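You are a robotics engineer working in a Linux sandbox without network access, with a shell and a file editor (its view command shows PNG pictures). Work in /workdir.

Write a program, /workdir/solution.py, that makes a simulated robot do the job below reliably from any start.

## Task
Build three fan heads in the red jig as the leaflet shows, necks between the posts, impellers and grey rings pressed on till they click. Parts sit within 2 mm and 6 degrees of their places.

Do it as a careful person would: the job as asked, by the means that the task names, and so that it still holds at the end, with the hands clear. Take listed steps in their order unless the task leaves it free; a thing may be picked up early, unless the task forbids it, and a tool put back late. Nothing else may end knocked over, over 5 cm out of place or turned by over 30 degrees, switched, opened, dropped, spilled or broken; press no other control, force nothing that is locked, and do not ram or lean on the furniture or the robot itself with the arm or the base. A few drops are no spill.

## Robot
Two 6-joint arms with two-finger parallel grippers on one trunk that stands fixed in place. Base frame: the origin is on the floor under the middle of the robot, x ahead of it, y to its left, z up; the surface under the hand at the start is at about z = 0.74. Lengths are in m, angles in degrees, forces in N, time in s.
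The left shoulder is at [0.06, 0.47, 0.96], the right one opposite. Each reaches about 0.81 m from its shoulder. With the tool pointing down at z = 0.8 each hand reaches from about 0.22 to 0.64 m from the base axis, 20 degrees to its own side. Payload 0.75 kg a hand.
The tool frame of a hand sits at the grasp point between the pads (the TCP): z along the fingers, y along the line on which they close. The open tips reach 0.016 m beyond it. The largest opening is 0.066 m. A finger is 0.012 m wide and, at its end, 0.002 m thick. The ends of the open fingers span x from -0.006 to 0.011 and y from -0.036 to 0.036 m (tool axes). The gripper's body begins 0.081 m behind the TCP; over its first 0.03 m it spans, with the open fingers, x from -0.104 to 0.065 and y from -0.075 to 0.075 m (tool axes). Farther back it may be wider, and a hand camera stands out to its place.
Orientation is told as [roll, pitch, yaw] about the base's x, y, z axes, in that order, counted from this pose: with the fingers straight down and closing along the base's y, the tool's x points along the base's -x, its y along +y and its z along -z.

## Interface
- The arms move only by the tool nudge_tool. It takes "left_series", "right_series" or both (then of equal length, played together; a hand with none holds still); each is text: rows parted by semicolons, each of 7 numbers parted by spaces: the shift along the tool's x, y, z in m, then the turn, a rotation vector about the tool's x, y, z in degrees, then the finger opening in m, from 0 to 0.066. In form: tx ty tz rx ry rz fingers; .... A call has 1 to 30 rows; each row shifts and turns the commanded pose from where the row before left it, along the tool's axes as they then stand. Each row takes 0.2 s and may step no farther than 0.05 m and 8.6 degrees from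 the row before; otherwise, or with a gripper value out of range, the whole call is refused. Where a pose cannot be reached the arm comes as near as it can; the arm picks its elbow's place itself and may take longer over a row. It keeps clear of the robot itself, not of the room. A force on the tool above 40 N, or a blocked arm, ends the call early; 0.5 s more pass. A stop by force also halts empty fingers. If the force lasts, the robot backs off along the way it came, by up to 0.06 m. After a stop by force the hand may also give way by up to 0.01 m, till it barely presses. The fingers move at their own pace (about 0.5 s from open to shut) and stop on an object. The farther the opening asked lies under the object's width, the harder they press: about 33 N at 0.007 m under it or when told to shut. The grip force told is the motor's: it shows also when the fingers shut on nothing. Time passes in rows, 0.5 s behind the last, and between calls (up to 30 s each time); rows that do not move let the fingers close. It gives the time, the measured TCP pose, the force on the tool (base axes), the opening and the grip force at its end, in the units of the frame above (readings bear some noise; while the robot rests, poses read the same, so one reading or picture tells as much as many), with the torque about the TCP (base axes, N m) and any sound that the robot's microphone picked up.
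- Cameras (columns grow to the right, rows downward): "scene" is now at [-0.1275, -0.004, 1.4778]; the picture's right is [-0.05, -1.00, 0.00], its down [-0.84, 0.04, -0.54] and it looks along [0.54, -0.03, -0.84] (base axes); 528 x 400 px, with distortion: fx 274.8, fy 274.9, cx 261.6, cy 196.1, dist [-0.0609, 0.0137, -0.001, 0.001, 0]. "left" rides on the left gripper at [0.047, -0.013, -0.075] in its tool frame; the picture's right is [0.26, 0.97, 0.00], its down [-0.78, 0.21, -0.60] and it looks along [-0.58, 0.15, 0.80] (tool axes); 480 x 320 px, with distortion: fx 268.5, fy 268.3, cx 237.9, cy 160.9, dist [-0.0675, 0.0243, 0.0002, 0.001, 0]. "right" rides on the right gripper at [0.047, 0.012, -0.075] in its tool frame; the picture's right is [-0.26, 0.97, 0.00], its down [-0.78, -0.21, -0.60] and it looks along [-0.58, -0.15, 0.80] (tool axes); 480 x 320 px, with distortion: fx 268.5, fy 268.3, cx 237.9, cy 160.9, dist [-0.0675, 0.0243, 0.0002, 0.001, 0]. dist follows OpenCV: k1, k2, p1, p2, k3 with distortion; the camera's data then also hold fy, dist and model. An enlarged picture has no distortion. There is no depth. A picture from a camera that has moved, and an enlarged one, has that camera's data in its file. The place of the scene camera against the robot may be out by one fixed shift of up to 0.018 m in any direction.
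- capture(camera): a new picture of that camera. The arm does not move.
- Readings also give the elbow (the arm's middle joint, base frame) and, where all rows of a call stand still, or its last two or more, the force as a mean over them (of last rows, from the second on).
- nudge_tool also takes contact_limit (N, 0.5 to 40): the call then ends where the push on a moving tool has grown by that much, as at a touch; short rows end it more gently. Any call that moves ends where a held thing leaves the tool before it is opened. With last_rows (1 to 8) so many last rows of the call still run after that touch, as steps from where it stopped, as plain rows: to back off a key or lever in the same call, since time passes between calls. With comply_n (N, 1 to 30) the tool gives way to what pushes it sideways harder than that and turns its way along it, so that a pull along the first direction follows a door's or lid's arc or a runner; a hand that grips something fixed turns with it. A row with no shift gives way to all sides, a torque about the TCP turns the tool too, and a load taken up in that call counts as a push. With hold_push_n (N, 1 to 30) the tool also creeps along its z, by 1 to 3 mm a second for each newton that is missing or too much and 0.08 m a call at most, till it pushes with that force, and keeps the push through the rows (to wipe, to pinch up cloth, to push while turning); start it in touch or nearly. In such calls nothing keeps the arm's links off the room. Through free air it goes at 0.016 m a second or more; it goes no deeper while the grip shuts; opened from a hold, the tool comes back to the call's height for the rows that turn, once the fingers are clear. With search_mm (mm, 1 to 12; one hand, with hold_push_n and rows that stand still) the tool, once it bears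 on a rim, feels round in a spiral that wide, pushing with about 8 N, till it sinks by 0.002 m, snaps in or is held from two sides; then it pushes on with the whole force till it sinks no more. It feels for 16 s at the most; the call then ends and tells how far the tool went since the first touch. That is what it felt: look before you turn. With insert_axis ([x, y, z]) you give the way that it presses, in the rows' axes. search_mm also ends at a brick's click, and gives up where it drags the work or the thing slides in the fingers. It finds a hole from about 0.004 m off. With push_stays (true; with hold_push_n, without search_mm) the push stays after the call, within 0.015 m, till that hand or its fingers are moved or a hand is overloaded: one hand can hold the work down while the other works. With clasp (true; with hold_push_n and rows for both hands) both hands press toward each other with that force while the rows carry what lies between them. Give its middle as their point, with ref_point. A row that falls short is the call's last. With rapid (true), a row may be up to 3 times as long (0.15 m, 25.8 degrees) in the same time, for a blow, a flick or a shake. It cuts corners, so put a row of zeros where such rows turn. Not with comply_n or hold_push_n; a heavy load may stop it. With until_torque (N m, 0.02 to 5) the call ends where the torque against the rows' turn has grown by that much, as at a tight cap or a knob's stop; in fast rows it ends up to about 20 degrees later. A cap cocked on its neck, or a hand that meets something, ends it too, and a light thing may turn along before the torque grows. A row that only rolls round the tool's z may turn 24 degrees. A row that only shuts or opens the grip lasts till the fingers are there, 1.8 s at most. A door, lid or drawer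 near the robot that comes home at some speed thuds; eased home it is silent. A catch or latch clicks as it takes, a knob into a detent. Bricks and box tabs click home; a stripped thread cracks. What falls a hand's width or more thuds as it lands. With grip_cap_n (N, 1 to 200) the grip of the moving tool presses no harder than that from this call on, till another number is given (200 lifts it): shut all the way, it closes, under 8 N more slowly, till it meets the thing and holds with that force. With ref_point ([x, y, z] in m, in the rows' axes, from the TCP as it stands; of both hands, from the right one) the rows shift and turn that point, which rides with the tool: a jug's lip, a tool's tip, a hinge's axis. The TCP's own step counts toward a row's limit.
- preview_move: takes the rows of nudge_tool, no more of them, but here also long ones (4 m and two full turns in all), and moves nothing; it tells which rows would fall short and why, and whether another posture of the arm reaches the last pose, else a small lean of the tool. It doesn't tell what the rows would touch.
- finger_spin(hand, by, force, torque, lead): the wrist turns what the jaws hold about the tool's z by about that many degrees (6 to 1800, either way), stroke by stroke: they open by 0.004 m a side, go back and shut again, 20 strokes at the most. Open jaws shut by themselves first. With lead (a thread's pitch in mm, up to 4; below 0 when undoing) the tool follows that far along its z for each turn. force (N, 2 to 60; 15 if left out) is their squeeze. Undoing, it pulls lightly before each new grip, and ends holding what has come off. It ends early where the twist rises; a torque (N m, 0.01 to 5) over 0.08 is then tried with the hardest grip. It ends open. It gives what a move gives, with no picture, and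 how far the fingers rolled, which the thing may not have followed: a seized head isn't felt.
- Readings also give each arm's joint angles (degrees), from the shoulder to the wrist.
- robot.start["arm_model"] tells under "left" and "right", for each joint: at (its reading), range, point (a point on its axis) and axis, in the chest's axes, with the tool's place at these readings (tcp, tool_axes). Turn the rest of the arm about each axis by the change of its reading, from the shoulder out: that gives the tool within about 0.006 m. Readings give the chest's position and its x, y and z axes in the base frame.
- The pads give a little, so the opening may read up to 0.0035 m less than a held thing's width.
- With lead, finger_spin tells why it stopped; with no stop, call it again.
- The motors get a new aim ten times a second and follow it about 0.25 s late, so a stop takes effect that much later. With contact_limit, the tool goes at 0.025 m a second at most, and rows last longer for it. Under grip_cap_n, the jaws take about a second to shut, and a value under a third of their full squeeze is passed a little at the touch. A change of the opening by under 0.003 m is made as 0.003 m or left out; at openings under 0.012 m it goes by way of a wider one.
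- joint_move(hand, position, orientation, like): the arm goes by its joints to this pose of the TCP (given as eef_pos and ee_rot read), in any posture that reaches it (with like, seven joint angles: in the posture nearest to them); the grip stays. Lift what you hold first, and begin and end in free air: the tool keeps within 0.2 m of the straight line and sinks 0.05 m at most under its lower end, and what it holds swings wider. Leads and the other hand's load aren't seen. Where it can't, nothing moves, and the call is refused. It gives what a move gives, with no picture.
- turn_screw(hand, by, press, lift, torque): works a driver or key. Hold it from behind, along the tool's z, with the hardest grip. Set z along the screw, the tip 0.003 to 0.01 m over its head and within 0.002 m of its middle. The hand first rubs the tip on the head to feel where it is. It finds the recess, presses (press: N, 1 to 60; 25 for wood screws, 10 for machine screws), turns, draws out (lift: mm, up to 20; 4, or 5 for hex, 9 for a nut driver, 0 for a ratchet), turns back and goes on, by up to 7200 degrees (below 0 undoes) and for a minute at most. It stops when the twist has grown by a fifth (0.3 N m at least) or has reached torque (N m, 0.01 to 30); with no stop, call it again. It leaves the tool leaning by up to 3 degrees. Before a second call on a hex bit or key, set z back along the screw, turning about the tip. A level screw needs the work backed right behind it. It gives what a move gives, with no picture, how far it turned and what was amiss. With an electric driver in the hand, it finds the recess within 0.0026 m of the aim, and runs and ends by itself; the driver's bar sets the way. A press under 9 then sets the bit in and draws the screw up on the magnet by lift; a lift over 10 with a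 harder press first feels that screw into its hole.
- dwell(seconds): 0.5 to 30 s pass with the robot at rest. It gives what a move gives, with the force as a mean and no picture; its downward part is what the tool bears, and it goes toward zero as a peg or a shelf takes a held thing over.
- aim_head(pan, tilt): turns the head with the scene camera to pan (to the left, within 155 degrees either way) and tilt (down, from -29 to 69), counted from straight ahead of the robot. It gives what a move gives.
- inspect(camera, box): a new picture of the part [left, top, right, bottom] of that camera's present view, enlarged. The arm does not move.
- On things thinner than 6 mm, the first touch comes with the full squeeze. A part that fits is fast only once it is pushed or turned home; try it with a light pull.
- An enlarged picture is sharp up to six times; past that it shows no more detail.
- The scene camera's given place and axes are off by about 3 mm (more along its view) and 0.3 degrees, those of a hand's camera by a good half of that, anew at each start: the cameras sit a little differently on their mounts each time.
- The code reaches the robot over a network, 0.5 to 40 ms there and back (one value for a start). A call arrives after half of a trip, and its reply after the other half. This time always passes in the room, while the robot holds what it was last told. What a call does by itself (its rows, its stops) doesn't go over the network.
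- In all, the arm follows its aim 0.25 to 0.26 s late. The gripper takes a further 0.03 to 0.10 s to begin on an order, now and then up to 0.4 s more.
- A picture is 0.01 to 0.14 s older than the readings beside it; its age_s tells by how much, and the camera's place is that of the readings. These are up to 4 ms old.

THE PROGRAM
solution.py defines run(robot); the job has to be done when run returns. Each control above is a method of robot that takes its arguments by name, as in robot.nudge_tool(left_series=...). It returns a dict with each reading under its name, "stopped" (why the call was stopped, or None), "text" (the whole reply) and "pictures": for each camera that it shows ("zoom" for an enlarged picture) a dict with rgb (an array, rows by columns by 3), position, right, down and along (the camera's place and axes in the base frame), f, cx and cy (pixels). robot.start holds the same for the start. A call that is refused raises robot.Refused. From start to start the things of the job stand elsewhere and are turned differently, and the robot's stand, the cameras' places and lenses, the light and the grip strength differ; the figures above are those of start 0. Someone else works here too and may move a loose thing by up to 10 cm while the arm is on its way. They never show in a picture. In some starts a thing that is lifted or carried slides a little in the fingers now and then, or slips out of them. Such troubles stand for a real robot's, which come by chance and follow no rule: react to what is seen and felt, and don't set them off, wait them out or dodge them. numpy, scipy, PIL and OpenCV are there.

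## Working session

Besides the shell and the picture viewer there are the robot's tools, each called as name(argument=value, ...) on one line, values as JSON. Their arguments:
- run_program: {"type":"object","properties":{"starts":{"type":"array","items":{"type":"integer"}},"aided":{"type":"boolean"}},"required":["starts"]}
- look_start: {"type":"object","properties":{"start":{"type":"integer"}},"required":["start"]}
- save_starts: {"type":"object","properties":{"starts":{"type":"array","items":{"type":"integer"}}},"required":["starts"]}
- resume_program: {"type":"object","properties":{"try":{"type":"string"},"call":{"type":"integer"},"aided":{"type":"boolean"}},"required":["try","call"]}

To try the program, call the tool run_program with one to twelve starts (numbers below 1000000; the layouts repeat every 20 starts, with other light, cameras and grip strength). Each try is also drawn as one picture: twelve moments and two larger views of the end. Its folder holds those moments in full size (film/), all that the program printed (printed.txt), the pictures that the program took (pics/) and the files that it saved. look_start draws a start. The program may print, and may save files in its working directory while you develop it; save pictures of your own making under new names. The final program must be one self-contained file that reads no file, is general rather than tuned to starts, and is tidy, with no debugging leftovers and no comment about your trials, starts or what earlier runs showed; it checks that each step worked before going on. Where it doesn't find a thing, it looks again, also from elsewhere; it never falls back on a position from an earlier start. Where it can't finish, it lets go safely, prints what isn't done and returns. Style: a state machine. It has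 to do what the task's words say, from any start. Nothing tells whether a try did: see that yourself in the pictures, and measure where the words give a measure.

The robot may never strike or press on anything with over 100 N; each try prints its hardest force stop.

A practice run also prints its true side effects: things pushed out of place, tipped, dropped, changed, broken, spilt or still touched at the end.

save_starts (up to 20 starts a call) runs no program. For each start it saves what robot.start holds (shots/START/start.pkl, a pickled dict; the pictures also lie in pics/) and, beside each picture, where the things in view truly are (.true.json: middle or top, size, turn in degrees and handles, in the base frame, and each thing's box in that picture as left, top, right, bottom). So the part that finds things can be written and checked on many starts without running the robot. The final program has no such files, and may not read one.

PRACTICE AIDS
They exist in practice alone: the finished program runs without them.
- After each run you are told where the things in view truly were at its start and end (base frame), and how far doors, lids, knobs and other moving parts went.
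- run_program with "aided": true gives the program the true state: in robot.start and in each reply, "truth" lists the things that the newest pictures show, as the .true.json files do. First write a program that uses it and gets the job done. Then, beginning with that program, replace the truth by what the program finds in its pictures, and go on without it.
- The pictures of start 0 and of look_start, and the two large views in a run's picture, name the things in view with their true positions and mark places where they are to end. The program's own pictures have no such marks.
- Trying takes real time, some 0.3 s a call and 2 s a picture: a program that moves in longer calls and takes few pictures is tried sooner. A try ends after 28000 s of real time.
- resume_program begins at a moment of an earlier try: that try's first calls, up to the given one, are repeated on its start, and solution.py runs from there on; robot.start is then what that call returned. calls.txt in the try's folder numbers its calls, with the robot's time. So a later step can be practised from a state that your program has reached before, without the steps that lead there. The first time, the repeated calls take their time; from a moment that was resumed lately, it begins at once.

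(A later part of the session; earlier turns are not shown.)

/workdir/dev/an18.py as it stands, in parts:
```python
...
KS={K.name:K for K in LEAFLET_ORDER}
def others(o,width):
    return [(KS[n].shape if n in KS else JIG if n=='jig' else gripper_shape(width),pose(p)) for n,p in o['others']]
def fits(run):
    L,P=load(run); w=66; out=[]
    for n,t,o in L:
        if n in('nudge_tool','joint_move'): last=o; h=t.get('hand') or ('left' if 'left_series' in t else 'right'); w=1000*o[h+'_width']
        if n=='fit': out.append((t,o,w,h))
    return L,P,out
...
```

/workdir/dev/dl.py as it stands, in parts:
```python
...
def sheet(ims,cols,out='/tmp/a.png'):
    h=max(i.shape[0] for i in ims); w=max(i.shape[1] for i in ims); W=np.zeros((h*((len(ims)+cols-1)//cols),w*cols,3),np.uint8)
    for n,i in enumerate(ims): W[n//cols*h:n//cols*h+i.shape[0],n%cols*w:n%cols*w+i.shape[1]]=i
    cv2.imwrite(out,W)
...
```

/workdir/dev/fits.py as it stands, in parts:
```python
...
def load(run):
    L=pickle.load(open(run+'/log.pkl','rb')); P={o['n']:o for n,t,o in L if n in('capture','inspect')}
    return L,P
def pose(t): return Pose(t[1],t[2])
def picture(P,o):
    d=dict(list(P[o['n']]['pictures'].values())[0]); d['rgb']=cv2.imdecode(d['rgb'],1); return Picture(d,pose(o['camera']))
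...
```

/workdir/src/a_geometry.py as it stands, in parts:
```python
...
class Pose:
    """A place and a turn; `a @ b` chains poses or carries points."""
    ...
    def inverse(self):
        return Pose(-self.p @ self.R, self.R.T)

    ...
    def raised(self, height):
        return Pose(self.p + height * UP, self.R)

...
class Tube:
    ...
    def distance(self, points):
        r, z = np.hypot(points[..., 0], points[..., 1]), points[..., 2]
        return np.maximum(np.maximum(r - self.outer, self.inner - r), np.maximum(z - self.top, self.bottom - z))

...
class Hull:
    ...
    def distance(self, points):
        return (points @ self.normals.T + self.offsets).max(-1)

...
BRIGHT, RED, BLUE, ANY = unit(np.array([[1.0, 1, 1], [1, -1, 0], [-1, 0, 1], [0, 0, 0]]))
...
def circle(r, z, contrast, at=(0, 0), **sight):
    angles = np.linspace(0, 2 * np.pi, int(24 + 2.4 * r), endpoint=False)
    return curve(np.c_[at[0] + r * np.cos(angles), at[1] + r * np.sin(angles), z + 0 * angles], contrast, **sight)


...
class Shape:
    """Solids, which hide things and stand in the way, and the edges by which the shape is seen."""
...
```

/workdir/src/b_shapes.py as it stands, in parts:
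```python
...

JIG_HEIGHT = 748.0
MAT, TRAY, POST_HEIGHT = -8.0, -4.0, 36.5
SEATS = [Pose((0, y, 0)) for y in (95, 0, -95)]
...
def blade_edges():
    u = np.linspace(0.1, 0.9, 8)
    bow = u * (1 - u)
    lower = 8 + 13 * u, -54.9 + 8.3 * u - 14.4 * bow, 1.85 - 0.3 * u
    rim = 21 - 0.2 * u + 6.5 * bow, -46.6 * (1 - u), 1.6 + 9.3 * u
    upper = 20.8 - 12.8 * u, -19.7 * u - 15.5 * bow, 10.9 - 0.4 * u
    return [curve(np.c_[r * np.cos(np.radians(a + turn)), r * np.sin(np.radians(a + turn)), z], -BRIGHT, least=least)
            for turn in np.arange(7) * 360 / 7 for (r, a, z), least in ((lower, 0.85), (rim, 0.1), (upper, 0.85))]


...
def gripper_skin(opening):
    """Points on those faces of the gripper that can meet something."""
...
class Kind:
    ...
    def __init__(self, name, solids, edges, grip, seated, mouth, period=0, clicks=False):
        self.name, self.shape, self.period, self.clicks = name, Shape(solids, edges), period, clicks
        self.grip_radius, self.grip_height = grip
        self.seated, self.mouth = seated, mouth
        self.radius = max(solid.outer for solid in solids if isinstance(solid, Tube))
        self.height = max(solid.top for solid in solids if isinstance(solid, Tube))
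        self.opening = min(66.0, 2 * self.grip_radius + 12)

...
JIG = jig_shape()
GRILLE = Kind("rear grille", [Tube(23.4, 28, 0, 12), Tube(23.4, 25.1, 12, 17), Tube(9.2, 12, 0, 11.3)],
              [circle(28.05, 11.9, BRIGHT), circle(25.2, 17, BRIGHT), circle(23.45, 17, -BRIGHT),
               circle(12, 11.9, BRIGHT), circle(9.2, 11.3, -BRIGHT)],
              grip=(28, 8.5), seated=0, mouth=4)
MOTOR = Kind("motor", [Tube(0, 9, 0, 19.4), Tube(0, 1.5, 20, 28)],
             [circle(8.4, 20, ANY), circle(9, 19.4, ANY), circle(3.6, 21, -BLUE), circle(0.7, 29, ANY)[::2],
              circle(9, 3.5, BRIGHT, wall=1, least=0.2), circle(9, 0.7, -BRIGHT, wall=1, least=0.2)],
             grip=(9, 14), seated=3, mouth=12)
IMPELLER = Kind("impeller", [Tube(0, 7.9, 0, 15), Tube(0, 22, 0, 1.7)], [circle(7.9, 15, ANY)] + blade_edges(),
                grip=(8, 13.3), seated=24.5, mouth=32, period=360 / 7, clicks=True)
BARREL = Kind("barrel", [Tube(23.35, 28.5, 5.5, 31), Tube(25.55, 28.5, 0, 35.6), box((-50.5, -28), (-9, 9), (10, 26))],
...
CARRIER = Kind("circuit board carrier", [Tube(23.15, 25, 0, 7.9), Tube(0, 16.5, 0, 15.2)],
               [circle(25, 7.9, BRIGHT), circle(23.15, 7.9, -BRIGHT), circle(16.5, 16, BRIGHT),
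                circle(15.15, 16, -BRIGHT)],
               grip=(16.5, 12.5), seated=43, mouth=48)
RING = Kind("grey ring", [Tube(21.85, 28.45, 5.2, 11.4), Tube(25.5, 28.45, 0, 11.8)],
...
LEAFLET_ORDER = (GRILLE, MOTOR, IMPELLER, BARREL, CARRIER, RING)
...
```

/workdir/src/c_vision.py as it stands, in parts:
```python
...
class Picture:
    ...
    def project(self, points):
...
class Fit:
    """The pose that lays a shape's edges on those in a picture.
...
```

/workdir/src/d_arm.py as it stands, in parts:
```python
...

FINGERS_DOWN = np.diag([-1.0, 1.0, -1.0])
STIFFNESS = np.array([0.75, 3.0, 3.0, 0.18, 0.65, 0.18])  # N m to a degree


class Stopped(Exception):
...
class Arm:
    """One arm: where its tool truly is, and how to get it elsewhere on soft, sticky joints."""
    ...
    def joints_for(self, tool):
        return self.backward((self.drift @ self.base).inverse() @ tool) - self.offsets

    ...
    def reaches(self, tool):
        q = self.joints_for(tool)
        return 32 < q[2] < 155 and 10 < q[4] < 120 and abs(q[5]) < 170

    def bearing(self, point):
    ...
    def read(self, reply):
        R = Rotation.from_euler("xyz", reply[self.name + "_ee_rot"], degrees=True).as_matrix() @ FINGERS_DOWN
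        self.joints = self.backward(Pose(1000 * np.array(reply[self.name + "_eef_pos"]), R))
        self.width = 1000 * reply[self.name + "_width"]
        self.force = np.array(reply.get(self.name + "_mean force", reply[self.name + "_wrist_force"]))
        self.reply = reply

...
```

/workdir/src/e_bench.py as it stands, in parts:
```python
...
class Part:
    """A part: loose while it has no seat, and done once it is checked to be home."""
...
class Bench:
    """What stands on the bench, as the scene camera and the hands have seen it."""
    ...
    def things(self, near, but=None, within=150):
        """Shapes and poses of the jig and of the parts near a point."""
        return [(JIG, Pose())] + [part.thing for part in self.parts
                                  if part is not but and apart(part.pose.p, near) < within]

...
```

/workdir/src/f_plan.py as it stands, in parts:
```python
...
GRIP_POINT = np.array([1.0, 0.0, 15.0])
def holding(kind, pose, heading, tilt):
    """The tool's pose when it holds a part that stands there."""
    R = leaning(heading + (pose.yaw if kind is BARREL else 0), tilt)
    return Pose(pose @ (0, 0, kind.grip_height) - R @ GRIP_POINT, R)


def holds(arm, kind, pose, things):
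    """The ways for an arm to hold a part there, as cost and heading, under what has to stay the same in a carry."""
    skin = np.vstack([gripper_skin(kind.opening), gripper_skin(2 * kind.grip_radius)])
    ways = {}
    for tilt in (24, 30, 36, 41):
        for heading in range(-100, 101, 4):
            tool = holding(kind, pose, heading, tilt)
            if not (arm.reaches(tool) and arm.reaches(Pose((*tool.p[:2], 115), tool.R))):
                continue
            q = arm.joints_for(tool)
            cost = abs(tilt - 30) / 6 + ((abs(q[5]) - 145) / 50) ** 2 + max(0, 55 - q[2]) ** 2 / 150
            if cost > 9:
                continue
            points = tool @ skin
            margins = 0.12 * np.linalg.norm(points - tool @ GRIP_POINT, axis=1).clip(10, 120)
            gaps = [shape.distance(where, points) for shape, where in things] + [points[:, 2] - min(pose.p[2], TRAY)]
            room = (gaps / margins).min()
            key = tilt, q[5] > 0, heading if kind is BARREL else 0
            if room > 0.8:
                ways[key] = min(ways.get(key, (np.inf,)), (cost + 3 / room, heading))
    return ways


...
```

View /tmp/a.png

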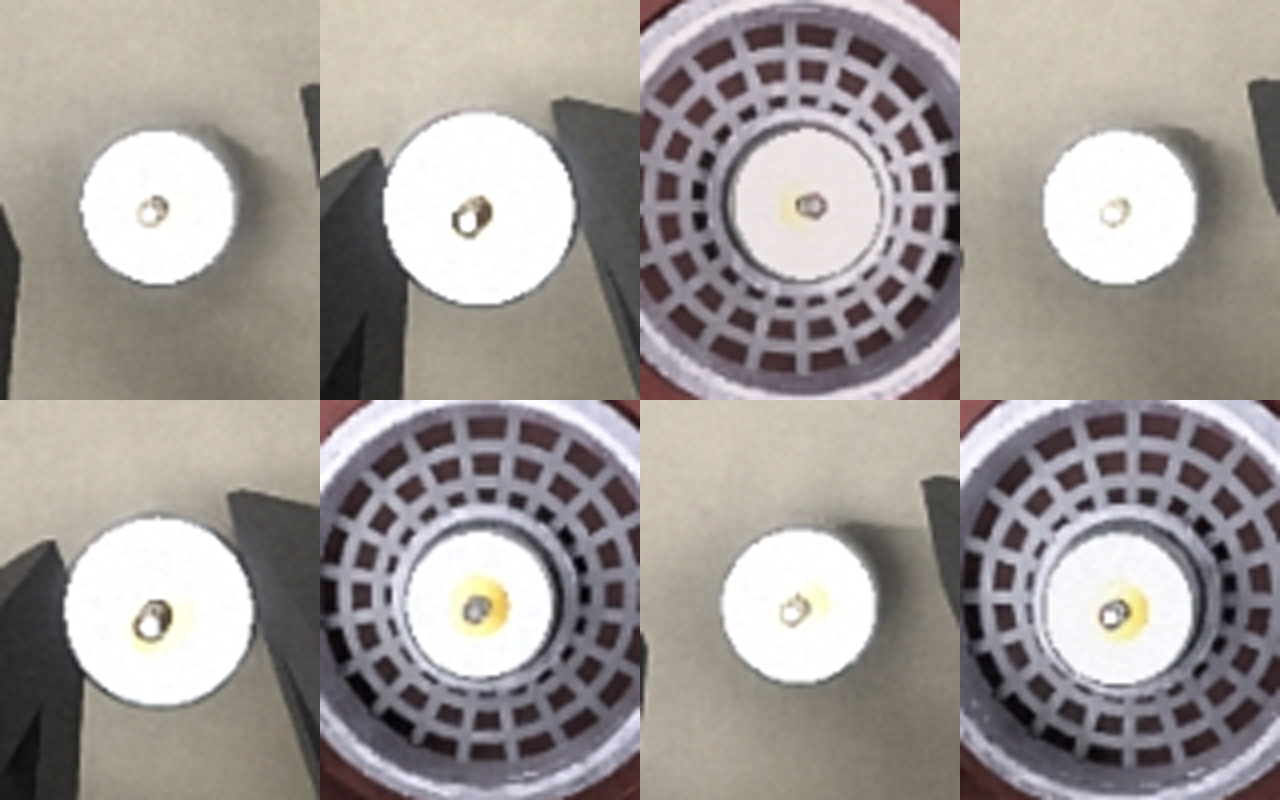

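```bash
cd /workdir; python3 - <<'E'
import json,glob
S={}
for f in glob.glob('shots/*/pics/*scene*.true.json')[:20]:
    d=json.load(open(f)); d=d if isinstance(d,list) else d.get('things',d)
    for x in d:
        S.setdefault(x['name'],x)
for k,v in S.items(): print(k,{a:b for a,b in v.items() if a!='name'})
E
python3 dev/an18.py runs/015_start12; python3 - <<'E'
exec(open('/workdir/dev/fits.py').read().split("if __name__")[0])
L,P=load('/workdir/runs/015_start12')
ims=[]
for nm,cs in (('circuit board carrier',(574,580,628)),('impeller',(300,307,360))):
  for c in cs:
    o=[o for n,t,o in L if n=='fit' and o['n']==c and t==nm][0]
    pic=picture(P,o); u=pic.project(pose(o['pose'])@np.array([[0,0,10.]]))[0].astype(int)
    im=cv2.copyMakeBorder(pic.rgb[...,::-1].astype(np.uint8),120,120,120,120,0)[u[1]+120-100:u[1]+120+100,u[0]+120-100:u[0]+120+100]
    ims.append(cv2.resize(im,None,fx=2.2,fy=2.2,interpolation=cv2.INTER_CUBIC))
sheet(ims,3)
E
```

```text
rear grille {'centre': [0.505, 0.213, 0.752], 'size': [0.056, 0.056, 0.017], 'yaw': -77.0, 'tilt': 0, 'foot_top_z': [0.744, 0.761], 'box': [172, 190, 187, 203]}
small motor {'centre': [0.389, -0.286, 0.758], 'size': [0.018, 0.018, 0.029], 'yaw': 44.0, 'tilt': 0, 'foot_top_z': [0.744, 0.773], 'box': [316, 202, 322, 209]}
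head barrel {'centre': [0.417, 0.211, 0.762], 'size': [0.057, 0.079, 0.036], 'yaw': -94.0, 'tilt': 0, 'foot_top_z': [0.744, 0.78], 'box': [169, 202, 187, 224]}
circuit board carrier {'centre': [0.542, -0.258, 0.752], 'size': [0.05, 0.05, 0.017], 'yaw': 178.0, 'tilt': 0, 'foot_top_z': [0.744, 0.761], 'box': [295, 171, 308, 182]}
black impeller {'centre': [0.457, -0.276, 0.752], 'size': [0.044, 0.044, 0.016], 'yaw': 105.0, 'tilt': 0, 'foot_top_z': [0.744, 0.76], 'box': [305, 187, 318, 198]}
grey front ring {'centre': [0.592, 0.222, 0.75], 'size': [0.057, 0.057, 0.012], 'yaw': -117.0, 'tilt': 0, 'foot_top_z': [0.744, 0.756], 'box': [171, 174, 186, 186]}
r grille jig 1.00/204 m 0.94 [-0.27  0.19  0.23] tilt 0.7
r grille jig 1.00/264 m 0.90 [-0.16 -0.49  0.18] tilt 0.5
r grille jig 1.00/212 m 0.93 [-0.48 -0.41  0.34] tilt 0.6
motor jig 1.00/117 m 0.55 [-0.24  0.49 -3.09] tilt 0.8
motor jig 0.99/159 m 0.71 [-0.51 -0.06 -4.13] tilt 1.1
motor jig 0.98/102 m 0.70 [-0.89 -0.51 -5.42] tilt 0.1
impeller jig 0.99/275 m 0.63 [0.85 0.57 1.59] tilt 0.4
impeller jig 1.00/206 m 0.67 [ 0.03 -0.06  0.98] tilt 0.3
impeller jig 1.00/145 m 0.69 [ 0.11 -0.24  0.87] tilt 0.5
barrel jig 1.00/224 m 0.89 [-0.12  0.43 -0.11] tilt 0.2
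barrel jig 0.99/163 m 0.89 [-0.55  0.48  0.13] tilt 0.6
barrel jig 1.00/145 m 0.89 [-1.08 -0.87 -0.15] tilt 0.3
 carrier jig 1.00/178 m 0.91 [-1.17 -0.13  1.91] tilt 0.1
 carrier jig 1.00/206 m 0.98 [-1.06 -1.    1.63] tilt 0.0
 carrier jig 0.99/187 m 0.91 [-0.78 -0.15  1.89] tilt 0.4
rey ring jig 0.93/225 m 0.90 [-0.23  0.58  0.68] tilt 0.3
rey ring jig 0.99/181 m 0.90 [ 2.42  0.05 -0.09] tilt 0.3
rey ring jig 0.82/206 m 0.92 [0.7  0.52 0.6 ] tilt 0.5
('rear grille', 'loose') [-0.4 -0.3 -0.7 -0.5 -1.  -1.   0.4  0.5]
('motor', 'loose') [-3.9 -1.3 -3.1 -3.1 -2.9 -1.3 -3.  -4. ]
('impeller', 'loose') [0.9 0.7 1.9 1.3 0.8 0.6 0.4 0.2]
('barrel', 'loose') [-0.8 -0.6 -1.  -0.9 -1.4 -1.2  0.2  0.4]
('circuit board carrier', 'loose') [1.3 1.5 2.  2.1 1.4 1.4 0.8 1. ]
('grey ring', 'loose') [-0.3 -0.4 -1.  -0.6  0.1  0.4 -1.1 -1.   0.5  0.3]
```

View /tmp/a.png

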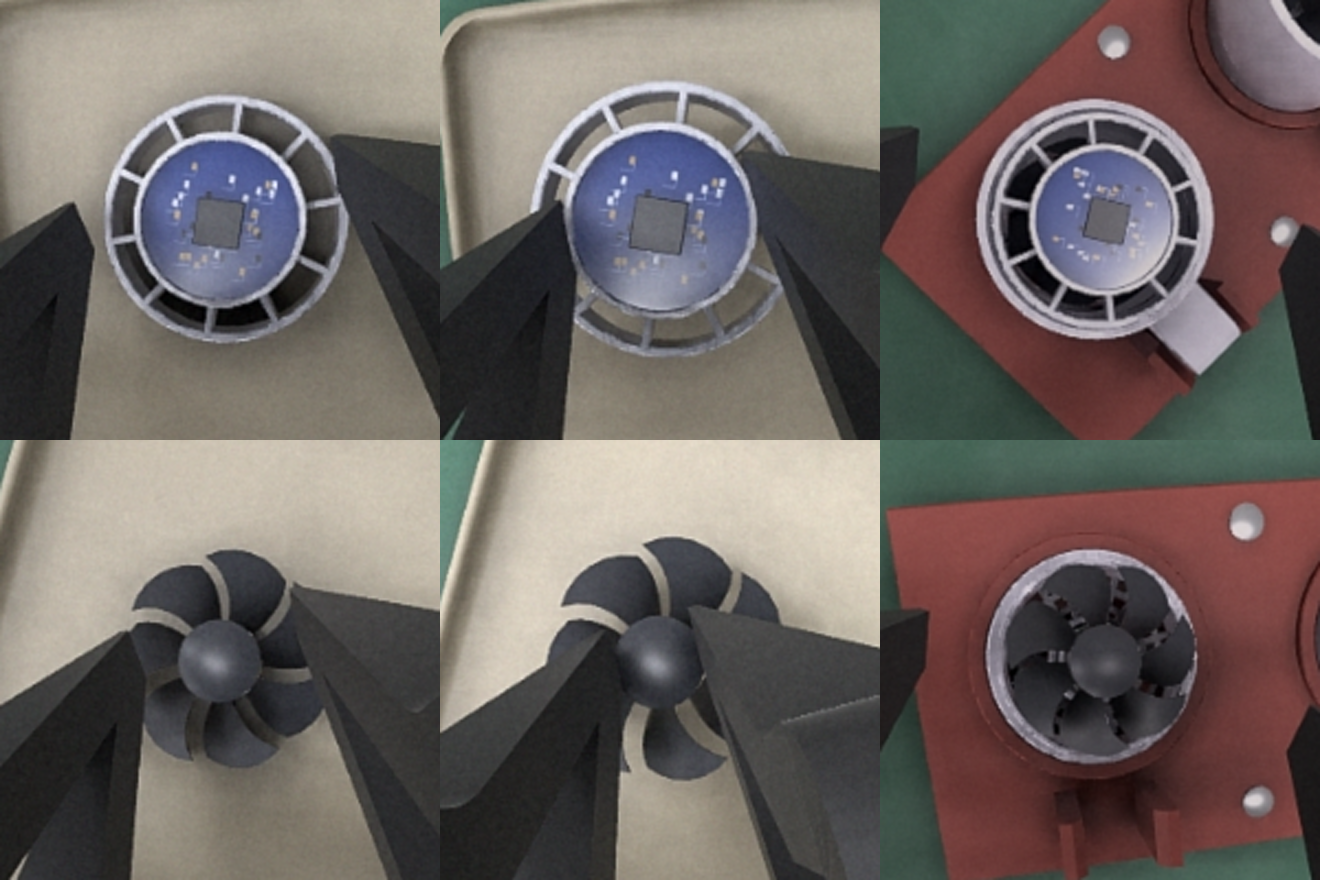

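```bash
cd /workdir; cat > dev/an19.py <<'E'
exec(open('/workdir/dev/an18.py').read().split("if __name__=='__main__':\n  L,P,F")[0])
L,P,F=fits('/workdir/runs/015_start12')
def test(t,shape,seated):
    R=collections.defaultdict(list)
    for i,(n,o,w,h) in enumerate(F):
        if n!=t: continue
        if o['pose'][1][2]<2 and w>KS[t].opening-1.5 and abs(o['pose'][1][1])+abs(o['pose'][1][0])>120:
            floor=-10 if abs(o['pose'][1][1])<60 else -6
            pic=picture(P,o); f=Fit(pic,shape,pose(o['pose']),[9,9,9,.3,.3,9],others(o,w),radius=2)
            R['mat' if floor==-10 else 'tray'].append((f.pose.p[2]-floor,f.match))
        elif o['doubt']==[2,2,3,1,1,5]:
            b=F[i-1][1]; pic=picture(P,b); oth=[x for x in others(o,w) if x[0] is not JIG]+[(shape,pose(o['pose']))]
            j=Fit(pic,JIG,Pose(),[3,3,3,.5,.5,.5],oth,radius=3); pic.camera=j.pose.inverse()@pic.camera
            f=Fit(pic,shape,pose(o['pose']),[9,9,9,1,1,9],others(o,w),radius=3)
            R['seat'].append((f.pose.p[2]-seated,f.match))
        else:
            f=Fit(picture(P,o),shape,pose(o['pose']),[3,3,3,3,3,3],others(o,w),radius=2); R['hand'].append((f.pose.p[2]-o['pose'][1][2],f.match))
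    print(' | '.join('%s z %.1f+-%.1f m %.2f(min %.2f)'%(k,np.mean(v,0)[0],np.std(v,0)[0],np.mean(v,0)[1],np.min(v,0)[1]) for k,v in R.items()))
S=MOTOR.shape.solids; wall=[circle(9, 3.5, BRIGHT, wall=1, least=0.2), circle(9, 0.7, -BRIGHT, wall=1, least=0.2)]
test('motor',MOTOR.shape,3)
for r in (8.4,8.6):
  test('motor',Shape(S,[circle(r,20,ANY),circle(3.6,21,-BLUE),circle(.7,29,ANY)[::2]]+wall),3)
  test('motor',Shape(S,[circle(r,20,ANY),circle(3.6,21,-BLUE)[::2],circle(1.2,27.5,ANY)[::2]]+wall),3)
  test('motor',Shape(S,[circle(r,20,BRIGHT),circle(3.6,21,-BLUE)[::2],circle(1.5,26.5,-BRIGHT)[::2]]+wall),3)
S=CARRIER.shape.solids; C=CARRIER.name
test(C,CARRIER.shape,43)
test(C,Shape(S,[circle(25.1, 8.5, BRIGHT), circle(23.3, 8.5, -BRIGHT), circle(16.6, 16.5, BRIGHT),circle(15.2, 16.5, -BRIGHT)]),43)
test(C,Shape(S,[circle(25.1, 9, BRIGHT), circle(23.3, 9, -BRIGHT), circle(16.55, 17, BRIGHT),circle(15.15, 17, -BRIGHT)]),43)
test(C,Shape(S,[circle(25.1, 8, BRIGHT), circle(23.3, 8, -BRIGHT), circle(16.55, 17, BRIGHT),circle(15.15, 17, -BRIGHT)]),43)
test('impeller',IMPELLER.shape,24)
E
python3 dev/an19.py; cat shots/0/pics/*scene*.true.json | head -c 600
```

```text
tray z -2.8+-1.2 m 0.54(min 0.45) | hand z 0.2+-0.5 m 0.60(min 0.42) | mat z -2.5+-0.6 m 0.50(min 0.44) | seat z -4.2+-1.0 m 0.65(min 0.55)
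tray z 2.0+-0.6 m 0.65(min 0.56) | hand z 1.5+-0.9 m 0.79(min 0.60) | mat z 3.5+-0.2 m 0.64(min 0.64) | seat z 0.9+-0.4 m 0.81(min 0.61)
tray z 2.1+-0.5 m 0.73(min 0.70) | hand z 1.6+-0.9 m 0.80(min 0.66) | mat z 3.6+-0.2 m 0.70(min 0.69) | seat z 1.3+-0.4 m 0.86(min 0.75)
tray z 2.1+-0.5 m 0.77(min 0.73) | hand z 1.7+-0.8 m 0.78(min 0.58) | mat z 3.7+-0.2 m 0.76(min 0.76) | seat z 1.3+-0.4 m 0.90(min 0.81)
tray z -1.0+-0.5 m 0.65(min 0.56) | hand z -0.4+-0.9 m 0.80(min 0.58) | mat z 0.6+-0.0 m 0.64(min 0.64) | seat z -1.9+-0.4 m 0.83(min 0.65)
tray z -1.0+-0.4 m 0.71(min 0.68) | hand z -0.4+-0.8 m 0.79(min 0.62) | mat z 0.6+-0.0 m 0.70(min 0.70) | seat z -1.7+-0.4 m 0.89(min 0.75)
tray z -0.9+-0.4 m 0.77(min 0.72) | hand z -0.2+-0.8 m 0.78(min 0.63) | mat z 0.7+-0.0 m 0.75(min 0.73) | seat z -1.6+-0.4 m 0.90(min 0.81)
tray z 1.2+-0.3 m 0.99(min 0.96) | hand z 0.0+-0.0 m 0.80(min 0.73) | mat z 2.1+-0.1 m 0.95(min 0.94) | seat z 1.8+-0.1 m 0.93(min 0.91)
tray z 0.0+-0.3 m 0.99(min 0.97) | hand z -1.1+-0.0 m 0.80(min 0.74) | mat z 0.8+-0.1 m 0.94(min 0.91) | seat z 0.5+-0.1 m 0.95(min 0.92)
tray z -0.3+-0.3 m 0.99(min 0.97) | hand z -1.5+-0.0 m 0.78(min 0.72) | mat z 0.6+-0.3 m 0.93(min 0.88) | seat z 0.2+-0.1 m 0.91(min 0.88)
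tray z 0.3+-0.3 m 0.99(min 0.96) | hand z -0.9+-0.1 m 0.81(min 0.72) | mat z 1.2+-0.1 m 0.97(min 0.96) | seat z 0.7+-0.1 m 0.96(min 0.94)
tray z 0.6+-0.2 m 0.89(min 0.84) | hand z 0.0+-0.1 m 0.72(min 0.58) | mat z 1.6+-0.3 m 0.81(min 0.78) | seat z 1.6+-0.3 m 0.66(min 0.63)
{"time_s": 0.0, "things": [{"name": "rear grille", "centre": [0.57, 0.167, 0.752], "size": [0.056, 0.056, 0.017], "yaw": -80.0, "tilt": 0, "foot_top_z": [0.744, 0.761], "box": [200, 136, 216, 149]}, {"name": "small motor", "centre": [0.528, -0.301, 0.758], "size": [0.018, 0.018, 0.029], "yaw": 22.0, "tilt": 0, "foot_top_z": [0.744, 0.773], "box": [335, 142, 341, 149]}, {"name": "head barrel", "centre": [0.481, 0.169, 0.762], "size": [0.057, 0.079, 0.036], "yaw": -97.0, "tilt": 0, "foot_top_z": [0.744, 0.78], "box": [196, 147, 214, 169]}, {"name": "circuit board carrier", "centre": [0.679, -0.3
```

```bash
cd /workdir; python3 - <<'E'
import re
def sub(f,a,b):
    s=open(f).read(); assert s.count(a)==1,(f,a,s.count(a)); open(f,'w').write(s.replace(a,b))
f='src/b_shapes.py'
sub(f,"JIG_HEIGHT = 748.0\nMAT, TRAY, POST_HEIGHT = -8.0, -4.0, 36.5","JIG_HEIGHT = 750.0\nMAT, TRAY, POST_HEIGHT = -9.7, -6.2, 36.5")
sub(f,"-14.4 * bow, 1.85 - 0.3 * u".replace("-14.4","- 14.4"),"- 14.4 * bow, 2.5 - 0.3 * u")
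sub(f,"-46.6 * (1 - u), 1.6 + 9.3 * u","-46.6 * (1 - u), 2.3 + 9.3 * u")
sub(f,"15.5 * bow, 10.9 - 0.4 * u","15.5 * bow, 11.6 - 0.4 * u")
sub(f,"[circle(7.9, 15, ANY)]","[circle(7.9, 15.5, ANY)]")
sub(f,"grip=(8, 13.3), seated=24.5","grip=(8, 13.9), seated=24.3")
sub(f,"""             [circle(8.4, 20, ANY), circle(9, 19.4, ANY), circle(3.6, 21, -BLUE), circle(0.7, 29, ANY)[::2],
""","""             [circle(8.55, 20, ANY), circle(3.6, 21, -BLUE)[::2], circle(1.2, 27.5, ANY)[::2],
""")
sub(f,"""               [circle(25, 7.9, BRIGHT), circle(23.15, 7.9, -BRIGHT), circle(16.5, 16, BRIGHT),
                circle(15.15, 16, -BRIGHT)],
               grip=(16.5, 12.5)""","""               [circle(25.1, 8.5, BRIGHT), circle(23.3, 8.5, -BRIGHT), circle(16.6, 16.5, BRIGHT),
                circle(15.2, 16.5, -BRIGHT)],
               grip=(16.5, 13)""")
f='src/d_arm.py'
sub(f,"[0.75, 3.0, 3.0, 0.18, 0.65, 0.18]","[1.35, 4.5, 4.0, 1.06, 1.45, 0.6]")
sub(f,"""        return 32 < q[2] < 155 and 10 < q[4] < 120 and abs(q[5]) < 170
""","""        x, _, z = ((self.base.inverse() @ tool) @ GRIPPER_CORNERS).T
        off_the_stand = ((x > 215) | (z > 900)).all()
        return off_the_stand and 28 < q[2] < 155 and 10 < q[4] < 120 and abs(q[5]) < 170
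""")
sub(f,"""FINGERS_DOWN = np.diag([-1.0, 1.0, -1.0])
""","""FINGERS_DOWN = np.diag([-1.0, 1.0, -1.0])
GRIPPER_CORNERS = [(x, side * y, z) for x, y, z in ((-114, 22, -120), (-104, 22, -94), (-25, 75, -73), (60, 25, -70))
                   for side in (-1, 1)]
""")
E
cat > dev/an20.py <<'E'
"""seat feasibility over jig positions"""
exec(open('/workdir/dev/dl.py').read())
class R: start=pickle.load(open('/workdir/shots/0/start.pkl','rb'))
A=[Arm(R(),h) for h in ('left','right')]
for jx,jy in ((460,0),(470,-80),(540,-30),(580,0),(595,5),(610,0),(595,-74),(610,-80),(610,-40),(620,0)):
    b=Bench(R()); b.base=Pose((jx,jy,750)).inverse()
    for a in A: a.base=b.base
    out=[]
    for K in LEAFLET_ORDER:
        o=''
        for s in range(3):
            goal=SEATS[s].raised(K.seated); p=Part(K,goal)
            W=[(v[0],a.name[0],k[0],v[1]) for a in A for k,v in holds(a,K,goal,b.things(goal.p,None,210)).items()]
            o+=' %.0f%s%d/%d'%min(W) if W else ' NONE'
            p.seat=s; b.parts.append(p)
        out.append(K.name[-6:-2]+o)
    print(jx,jy,' | '.join(out))
E
python3 dev/an20.py; python3 - <<'E'
import json,glob,numpy as np
for i in range(20):
    T={}
    for f in glob.glob(f'/workdir/shots/{i}/pics/*.true.json'):
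        for x in json.load(open(f))['things']: T[(x['name'],tuple(x['centre']))]=x
    P=np.array([x['centre'] for (n,c),x in T.items() if 'tray' not in n and any(k in n for k in('grille','motor','impeller','barrel','carrier','ring'))])
    d=np.minimum(np.hypot(P[:,0]-.06,P[:,1]-.47),np.hypot(P[:,0]-.06,P[:,1]+.47))
    print(i,len(P),'x',P[:,0].min(),P[:,0].max(),'|y|',abs(P[:,1]).min(),abs(P[:,1]).max(),'reach %.3f %.3f'%(d.min(),d.max()))
E
```

```text
460 0 gril 3l30/-4 3l30/-4 3r30/4 | mot 4l24/-20 4l24/-20 4r24/20 | pell 1l30/-56 1l30/-32 1r30/56 | barr 1l30/-20 1r30/20 1r30/20 | arri 1l30/-56 1r30/68 1r30/56 | y ri 3l30/-56 3l30/-68 3r30/56
470 -80 gril 3r30/4 3r30/4 3r30/4 | mot 4r24/20 4r24/20 4r24/20 | pell 1r30/32 1r30/28 1r30/44 | barr 1r30/20 1r30/20 1r30/20 | arri 1r30/68 1r30/28 1r30/24 | y ri 3r30/68 3r30/28 3r30/24
540 -30 gril 2l30/-4 2r30/4 2r30/4 | mot 4l24/-16 4r24/20 4r24/16 | pell 1l30/-16 1r30/16 1r30/16 | barr 1l30/-20 1r30/20 1r30/20 | arri 1l30/-60 1r30/64 1r30/52 | y ri 3l30/-60 3r30/64 3r30/52
580 0 gril 2l30/-4 7l41/-8 2r30/4 | mot 4l24/-12 NONE 4r24/12 | pell 1l30/-16 3l36/-32 1r30/16 | barr 1l30/-12 3r36/32 1r30/12 | arri 1l30/-16 3l36/-52 1r30/16 | y ri 3l30/-16 5r36/52 3r30/16
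595 5 gril 2l30/-4 8l41/-8 2r30/4 | mot 4l24/-16 NONE 4r24/20 | pell 1l30/-16 3l36/-32 1r30/16 | barr 1l30/-12 4r41/28 1r30/12 | arri 1l30/-56 3l41/-52 1r30/56 | y ri 3l30/-56 5l41/-52 3r30/56
610 0 gril 2l30/-4 NONE 2r30/4 | mot 5l24/-20 NONE 5r24/20 | pell 1l30/-16 4l41/-48 1r30/16 | barr 1l30/-12 5r41/32 1r30/12 | arri 1l30/-16 4l41/-48 1r30/16 | y ri 3l30/-16 6l41/-48 3r30/16
595 -74 gril 6l41/-8 3r30/4 2r30/4 | mot NONE 5r24/20 4r24/8 | pell 2l36/-32 1r30/16 1r30/12 | barr 3l36/-24 1r30/16 1r30/12 | arri 3l36/-32 1r30/56 1r30/12 | y ri 4l36/-32 3r30/56 3r30/12
610 -80 gril 8l41/-12 3r30/4 2r30/4 | mot NONE 6r24/20 4r24/4 | pell 4l41/-48 1r30/20 1r30/12 | barr 4l41/-24 1r30/20 1r30/12 | arri 4l41/-48 2r30/48 1r30/48 | y ri 5l41/-48 3r30/48 3r30/48
610 -40 gril 4l36/-8 6r41/8 2r30/4 | mot NONE NONE 4r24/8 | pell 2l30/-44 2r36/28 1r30/12 | barr 2l36/-20 3r36/24 1r30/12 | arri 3l36/-24 3r36/28 1r30/52 | y ri 4l36/-24 4r36/28 3r30/52
620 0 gril 3l30/-8 NONE 3r30/8 | mot 6l24/-20 NONE 6r24/20 | pell 1l30/-16 6l41/-32 1r30/16 | barr 1l30/-20 6r41/32 1r30/20 | arri 2l30/-20 6l41/-48 2r30/20 | y ri 3l30/-20 7l41/-48 3r30/20
0 16 x 0.48 0.679 |y| 0.167 0.506 reach 0.429 0.666
1 16 x 0.447 0.648 |y| 0.198 0.48 reach 0.400 0.641
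2 16 x 0.417 0.624 |y| 0.235 0.459 reach 0.398 0.610
3 16 x 0.389 0.592 |y| 0.211 0.465 reach 0.357 0.587
4 16 x 0.503 0.697 |y| 0.218 0.443 reach 0.446 0.681
5 16 x 0.424 0.645 |y| 0.253 0.475 reach 0.365 0.615
6 16 x 0.354 0.61 |y| 0.179 0.544 reach 0.342 0.550
7 16 x 0.416 0.667 |y| 0.228 0.475 reach 0.397 0.610
8 16 x 0.417 0.698 |y| 0.162 0.541 reach 0.387 0.638
9 16 x 0.411 0.637 |y| 0.205 0.49 reach 0.352 0.631
10 16 x 0.467 0.662 |y| 0.208 0.426 reach 0.409 0.652
11 16 x 0.358 0.636 |y| 0.173 0.51 reach 0.328 0.591
12 16 x 0.399 0.659 |y| 0.262 0.462 reach 0.362 0.628
13 16 x 0.389 0.659 |y| 0.23 0.432 reach 0.341 0.622
14 16 x 0.383 0.621 |y| 0.204 0.522 reach 0.339 0.564
15 16 x 0.385 0.662 |y| 0.228 0.471 reach 0.343 0.604
16 16 x 0.417 0.648 |y| 0.14 0.53 reach 0.395 0.643
17 16 x 0.361 0.576 |y| 0.206 0.519 reach 0.321 0.544
18 16 x 0.452 0.682 |y| 0.232 0.443 reach 0.418 0.654
19 16 x 0.495 0.711 |y| 0.225 0.466 reach 0.475 0.673
```

```bash
cd /workdir; cat > dev/an21.py <<'E'
exec(open('/workdir/dev/dl.py').read())
class R: start=pickle.load(open('/workdir/shots/0/start.pkl','rb'))
a=Arm(R(),'left'); b=Bench(R()); a.base=b.base=Pose((605,0,750)).inverse()
for K in (GRILLE,MOTOR):
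  goal=SEATS[1].raised(K.seated); things=[(JIG,Pose())]+([(GRILLE.shape,s) for s in SEATS]+[(MOTOR.shape,SEATS[0].raised(3))] if K is MOTOR else [(GRILLE.shape,SEATS[0])])
  skin=np.vstack([gripper_skin(K.opening),gripper_skin(2*K.grip_radius)])
  for tilt in (30,36,41,46):
    o=[]
    for h in range(-92,12,6):
        t=holding(K,goal,h,tilt); q=a.joints_for(t); P=t@skin; d=np.linalg.norm(P-t@GRIP_POINT,axis=1)
        G=np.array([s.distance(w,P) for s,w in things]+[P[:,2]-TRAY]); r=G/(1+.05*d); i,j=np.unravel_index(r.argmin(),r.shape)
        if q[2]>20: o.append('h%d e%d w%d g%.0f@%d#%d'%(h,q[2],q[5],G[i,j],d[j],i))
    print(K.name,tilt,' | '.join(o))
E
python3 dev/an21.py
```

```text
rear grille 30 
rear grille 36 h-62 e21 w-146 g-3@47#0 | h-56 e29 w-153 g-3@44#0 | h-50 e32 w-163 g-3@43#0 | h-44 e34 w-174 g-2@54#0 | h-38 e34 w174 g-3@51#0 | h-32 e33 w164 g-3@47#0 | h-26 e29 w154 g-2@56#0 | h-20 e22 w146 g1@56#0
rear grille 41 h-68 e29 w-131 g-3@43#0 | h-62 e36 w-137 g-3@40#0 | h-56 e41 w-146 g-3@44#0 | h-50 e43 w-158 g-3@47#0 | h-44 e45 w-172 g-2@45#0 | h-38 e45 w173 g-2@42#0 | h-32 e44 w159 g-3@52#0 | h-26 e41 w147 g-2@49#0 | h-20 e37 w138 g1@56#0 | h-14 e29 w131 g5@64#0
rear grille 46 h-74 e29 w-117 g-3@42#0 | h-68 e38 w-120 g-3@48#0 | h-62 e44 w-125 g-3@40#0 | h-56 e48 w-135 g-3@42#0 | h-50 e51 w-148 g-2@47#0 | h-44 e52 w-168 g-2@41#0 | h-38 e52 w169 g-2@46#0 | h-32 e51 w150 g-2@47#0 | h-26 e49 w135 g-3@49#0 | h-20 e45 w126 g0@56#0 | h-14 e39 w120 g6@88#0 | h-8 e30 w117 g15@152#2
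motor 30 
motor 36 h-62 e21 w-146 g-0@51#0 | h-56 e29 w-154 g-0@47#0 | h-50 e33 w-163 g1@42#0 | h-44 e34 w-174 g-0@42#0 | h-38 e34 w174 g-1@42#0 | h-32 e33 w164 g-3@44#0 | h-26 e29 w154 g-0@47#0 | h-20 e22 w147 g0@47#0
motor 41 h-68 e29 w-131 g-1@44#0 | h-62 e37 w-137 g-1@51#0 | h-56 e41 w-146 g-3@47#0 | h-50 e44 w-158 g-0@42#0 | h-44 e45 w-172 g-1@42#0 | h-38 e45 w173 g-1@42#0 | h-32 e44 w159 g-2@44#0 | h-26 e41 w147 g-1@47#0 | h-20 e37 w138 g-0@47#0 | h-14 e30 w131 g-0@42#0
motor 46 h-74 e30 w-117 g-0@42#0 | h-68 e39 w-120 g-2@42#0 | h-62 e45 w-126 g-1@44#0 | h-56 e49 w-135 g-2@47#0 | h-50 e51 w-149 g0@42#0 | h-44 e52 w-168 g-2@42#0 | h-38 e52 w170 g-2@50#0 | h-32 e51 w150 g-2@48#0 | h-26 e49 w136 g-1@46#0 | h-20 e45 w127 g-1@47#0 | h-14 e40 w120 g0@42#0 | h-8 e31 w117 g-2@50#0
```

```bash
cd /workdir; python3 - <<'E'
def sub(f,a,b):
    s=open(f).read(); assert s.count(a)==1,(f,a,s.count(a)); open(f,'w').write(s.replace(a,b))
f='src/b_shapes.py'
sub(f,"grip=(9, 14), seated=3","grip=(9, 16.3), seated=3")
sub(f,"min(66.0, 2 * self.grip_radius + 12)","min(66.0, 2 * self.grip_radius + 10)")
f='src/f_plan.py'
sub(f,"for tilt in (24, 30, 36, 41):","for tilt in (21, 26, 30, 33, 36, 39, 42, 45):")
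sub(f,"0.12 * np.linalg.norm(points - tool @ GRIP_POINT, axis=1).clip(10, 120)","0.1 * np.linalg.norm(points - tool @ GRIP_POINT, axis=1).clip(10, 120)")
sub(f,"if room > 0.8:","if room > 0.2:")
sub(f,"if cost > 9:","if cost > 10:")
E
time python3 dev/an20.py
```

```text
460 0 gril 2l30/-4 2l30/-4 2r30/4 | mot 3l30/-52 2l30/-100 3r30/52 | pell 1l30/-56 1l30/-32 1r30/56 | barr 1l30/-20 1r30/20 1r30/20 | arri 1l30/-56 1r30/68 1r30/56 | y ri 2l30/-56 2l30/-68 2r30/56
470 -80 gril 2r30/4 2r30/4 3r30/4 | mot 2r30/96 3r26/8 3r26/8 | pell 1r30/32 1r30/28 1r30/44 | barr 1r30/20 1r30/20 1r30/20 | arri 1r30/68 1r30/28 1r30/24 | y ri 2r30/68 2r30/28 2r30/24
540 -30 gril 2l30/-4 2r30/4 2r30/4 | mot 2l30/-12 2r30/12 2r26/8 | pell 1l30/-20 1r30/20 1r30/20 | barr 1l30/-20 1r30/20 1r30/20 | arri 1l30/-60 1r30/64 1r30/52 | y ri 2l30/-60 2r30/64 2r30/52
580 0 gril 2l30/-4 6r45/8 2r30/4 | mot 2l30/-12 6l33/-52 2r30/12 | pell 1l30/-16 2l36/-32 1r30/16 | barr 1l30/-12 3r36/32 1r30/12 | arri 1l30/-16 3l36/-52 1r30/16 | y ri 2l30/-16 4r36/52 2r30/16
595 5 gril 2l30/-4 7l45/-8 2r30/4 | mot 2l30/-12 7l33/-48 2r30/12 | pell 1l30/-16 3l39/-32 1r30/16 | barr 1l30/-12 4r42/28 1r30/12 | arri 1l30/-56 3l39/-32 1r30/56 | y ri 2l30/-56 4l39/-32 2r30/56
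610 0 gril 2l30/-8 10l45/-12 2r30/8 | mot 2l30/-12 13l42/-16 2r30/12 | pell 1l30/-16 4l45/-32 1r30/16 | barr 1l30/-12 4r45/28 1r30/12 | arri 1l30/-16 4l45/-32 1r30/16 | y ri 3l30/-16 5r45/32 3r30/16
595 -74 gril 5l42/-8 2r30/4 2r30/4 | mot 5l33/-48 2r30/12 2r30/12 | pell 2l36/-32 1r30/16 1r30/12 | barr 3l36/-24 1r30/16 1r30/12 | arri 3l36/-32 1r30/56 1r30/12 | y ri 4l36/-32 3r30/56 2r30/12
610 -80 gril 7l45/-12 3r33/4 2r30/4 | mot 9l36/-48 3r30/12 2r30/12 | pell 3l42/-28 1r30/20 1r30/12 | barr 4l42/-28 1r30/20 1r30/12 | arri 3l42/-48 1r30/48 1r30/48 | y ri 5l42/-48 3r30/48 2r30/48
610 -40 gril 4l36/-8 5r42/8 2r30/4 | mot 4l30/-52 5r33/48 2r30/12 | pell 2l33/-24 2r36/24 1r30/12 | barr 2l33/-24 2r36/24 1r30/12 | arri 2l33/-48 3r36/28 1r30/52 | y ri 3l33/-48 4r36/28 2r30/52
620 0 gril 2l30/-8 12l45/-16 2r30/8 | mot 3l30/-12 16l45/-16 3r30/12 | pell 1l30/-20 4l45/-32 1r30/20 | barr 1l30/-20 5r45/28 1r30/20 | arri 1l30/-20 5l45/-48 1r30/20 | y ri 3l30/-20 6l45/-48 3r30/20
real	0m45.799s
user	0m45.798s
sys	0m0.056s
```

```bash
cd /workdir; python3 - <<'E'
import pickle,collections
for r in ('015_start12','014_start6','016_start0'):
    L=pickle.load(open(f'runs/{r}/log.pkl','rb'))
    K=collections.defaultdict(collections.Counter)
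    for n,t,o in L:
        if n in('nudge_tool','capture','joint_move','inspect','aim_head'):
            K[n].update(o.keys())
            if o.get('stopped'): print(r,o['n'],o['stopped'])
    if r.startswith('015'):
        for n in K: print(n,dict(K[n]))
        c=[o for n,t,o in L if n=='capture'][5]; print(c['text']); print({k:v for k,v in list(c['pictures'].values())[0].items() if k!='rgb'})
    else:
        print([k for k in K['nudge_tool'] if 'reach' in k])
        for n,t,o in L:
            if n=='nudge_tool' and any('reach' in k for k in o): print([(k,v) for k,v in o.items() if 'reach' in k]); break
E
```

```text
joint_move {'stopped': 2, 'text': 2, 't': 2, 'left_eef_pos': 2, 'left_ee_rot': 2, 'left_wrist_force': 2, 'left_torque': 2, 'left_width': 2, 'left_gripper_force': 2, 'left_joint angles': 2, 'left_elbow': 2, 'right_eef_pos': 2, 'right_ee_rot': 2, 'right_wrist_force': 2, 'right_torque': 2, 'right_width': 2, 'right_gripper_force': 2, 'right_joint angles': 2, 'right_elbow': 2, 'chest position': 2, 'chest axes': 2, 'head pan, tilt': 2, 'truth': 2, 'pictures': 2, 'n': 2}
aim_head {'stopped': 1, 'text': 1, 't': 1, 'left_eef_pos': 1, 'left_ee_rot': 1, 'left_wrist_force': 1, 'left_torque': 1, 'left_width': 1, 'left_gripper_force': 1, 'left_joint angles': 1, 'left_elbow': 1, 'right_eef_pos': 1, 'right_ee_rot': 1, 'right_wrist_force': 1, 'right_torque': 1, 'right_width': 1, 'right_gripper_force': 1, 'right_joint angles': 1, 'right_elbow': 1, 'chest position': 1, 'chest axes': 1, 'head pan, tilt': 1, 'truth': 1, 'pictures': 1, 'n': 1}
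capture {'stopped': 268, 'text': 268, 'taken': 268, 'truth': 268, 'pictures': 268, 'n': 268}
inspect {'stopped': 11, 'text': 11, '4.01 times; it has an f, cx and cy of its own': 1, 'truth': 11, 'pictures': 11, 'n': 11, '3.27 times; it has an f, cx and cy of its own': 1, '3.78 times; it has an f, cx and cy of its own': 1, '3.85 times; it has an f, cx and cy of its own': 1, '3.81 times; it has an f, cx and cy of its own': 1, '3.52 times; it has an f, cx and cy of its own': 1, '4.20 times; it has an f, cx and cy of its own': 1, '4.80 times; it has an f, cx and cy of its own': 1, '5.23 times; it has an f, cx and cy of its own': 1, '5.14 times; it has an f, cx and cy of its own': 1, '4.47 times; it has an f, cx and cy of its own': 1}
nudge_tool {'stopped': 603, 'text': 603, 't': 603, 'left_eef_pos': 603, 'left_ee_rot': 603, 'left_wrist_force': 603, 'left_mean force': 134, 'left_torque': 603, 'left_width': 603, 'left_gripper_force': 603, 'left_joint angles': 603, 'left_elbow': 603, 'right_eef_pos': 603, 'right_ee_rot': 603, 'right_wrist_force': 603, 'right_mean force': 134, 'right_torque': 603, 'right_width': 603, 'right_gripper_force': 603, 'right_joint angles': 603, 'right_elbow': 603, "left joints allow a turn about the tool's z of": 277, 'chest position': 603, 'chest axes': 603, 'head pan, tilt': 603, 'truth': 603, 'pictures': 603, 'n': 603, "right joints allow a turn about the tool's z of": 326, 'heard': 6}
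taken
{'position': array([0.51  , 0.1485, 0.9521]), 'right': array([-0.7382, -0.6406,  0.2116]), 'down': array([-0.6636,  0.7459, -0.0569]), 'along': array([-0.1214, -0.1824, -0.9757]), 'f': 268.5, 'cx': 237.9, 'cy': 160.9, 'fy': 268.3, 'dist': array([-0.0675,  0.0243,  0.0002,  0.001 ,  0.    ]), 'model': 'radial', 'age_s': 0.03}Traceback (most recent call last):
  File "<stdin>", line 3, in <module>
EOFError: Ran out of input
```

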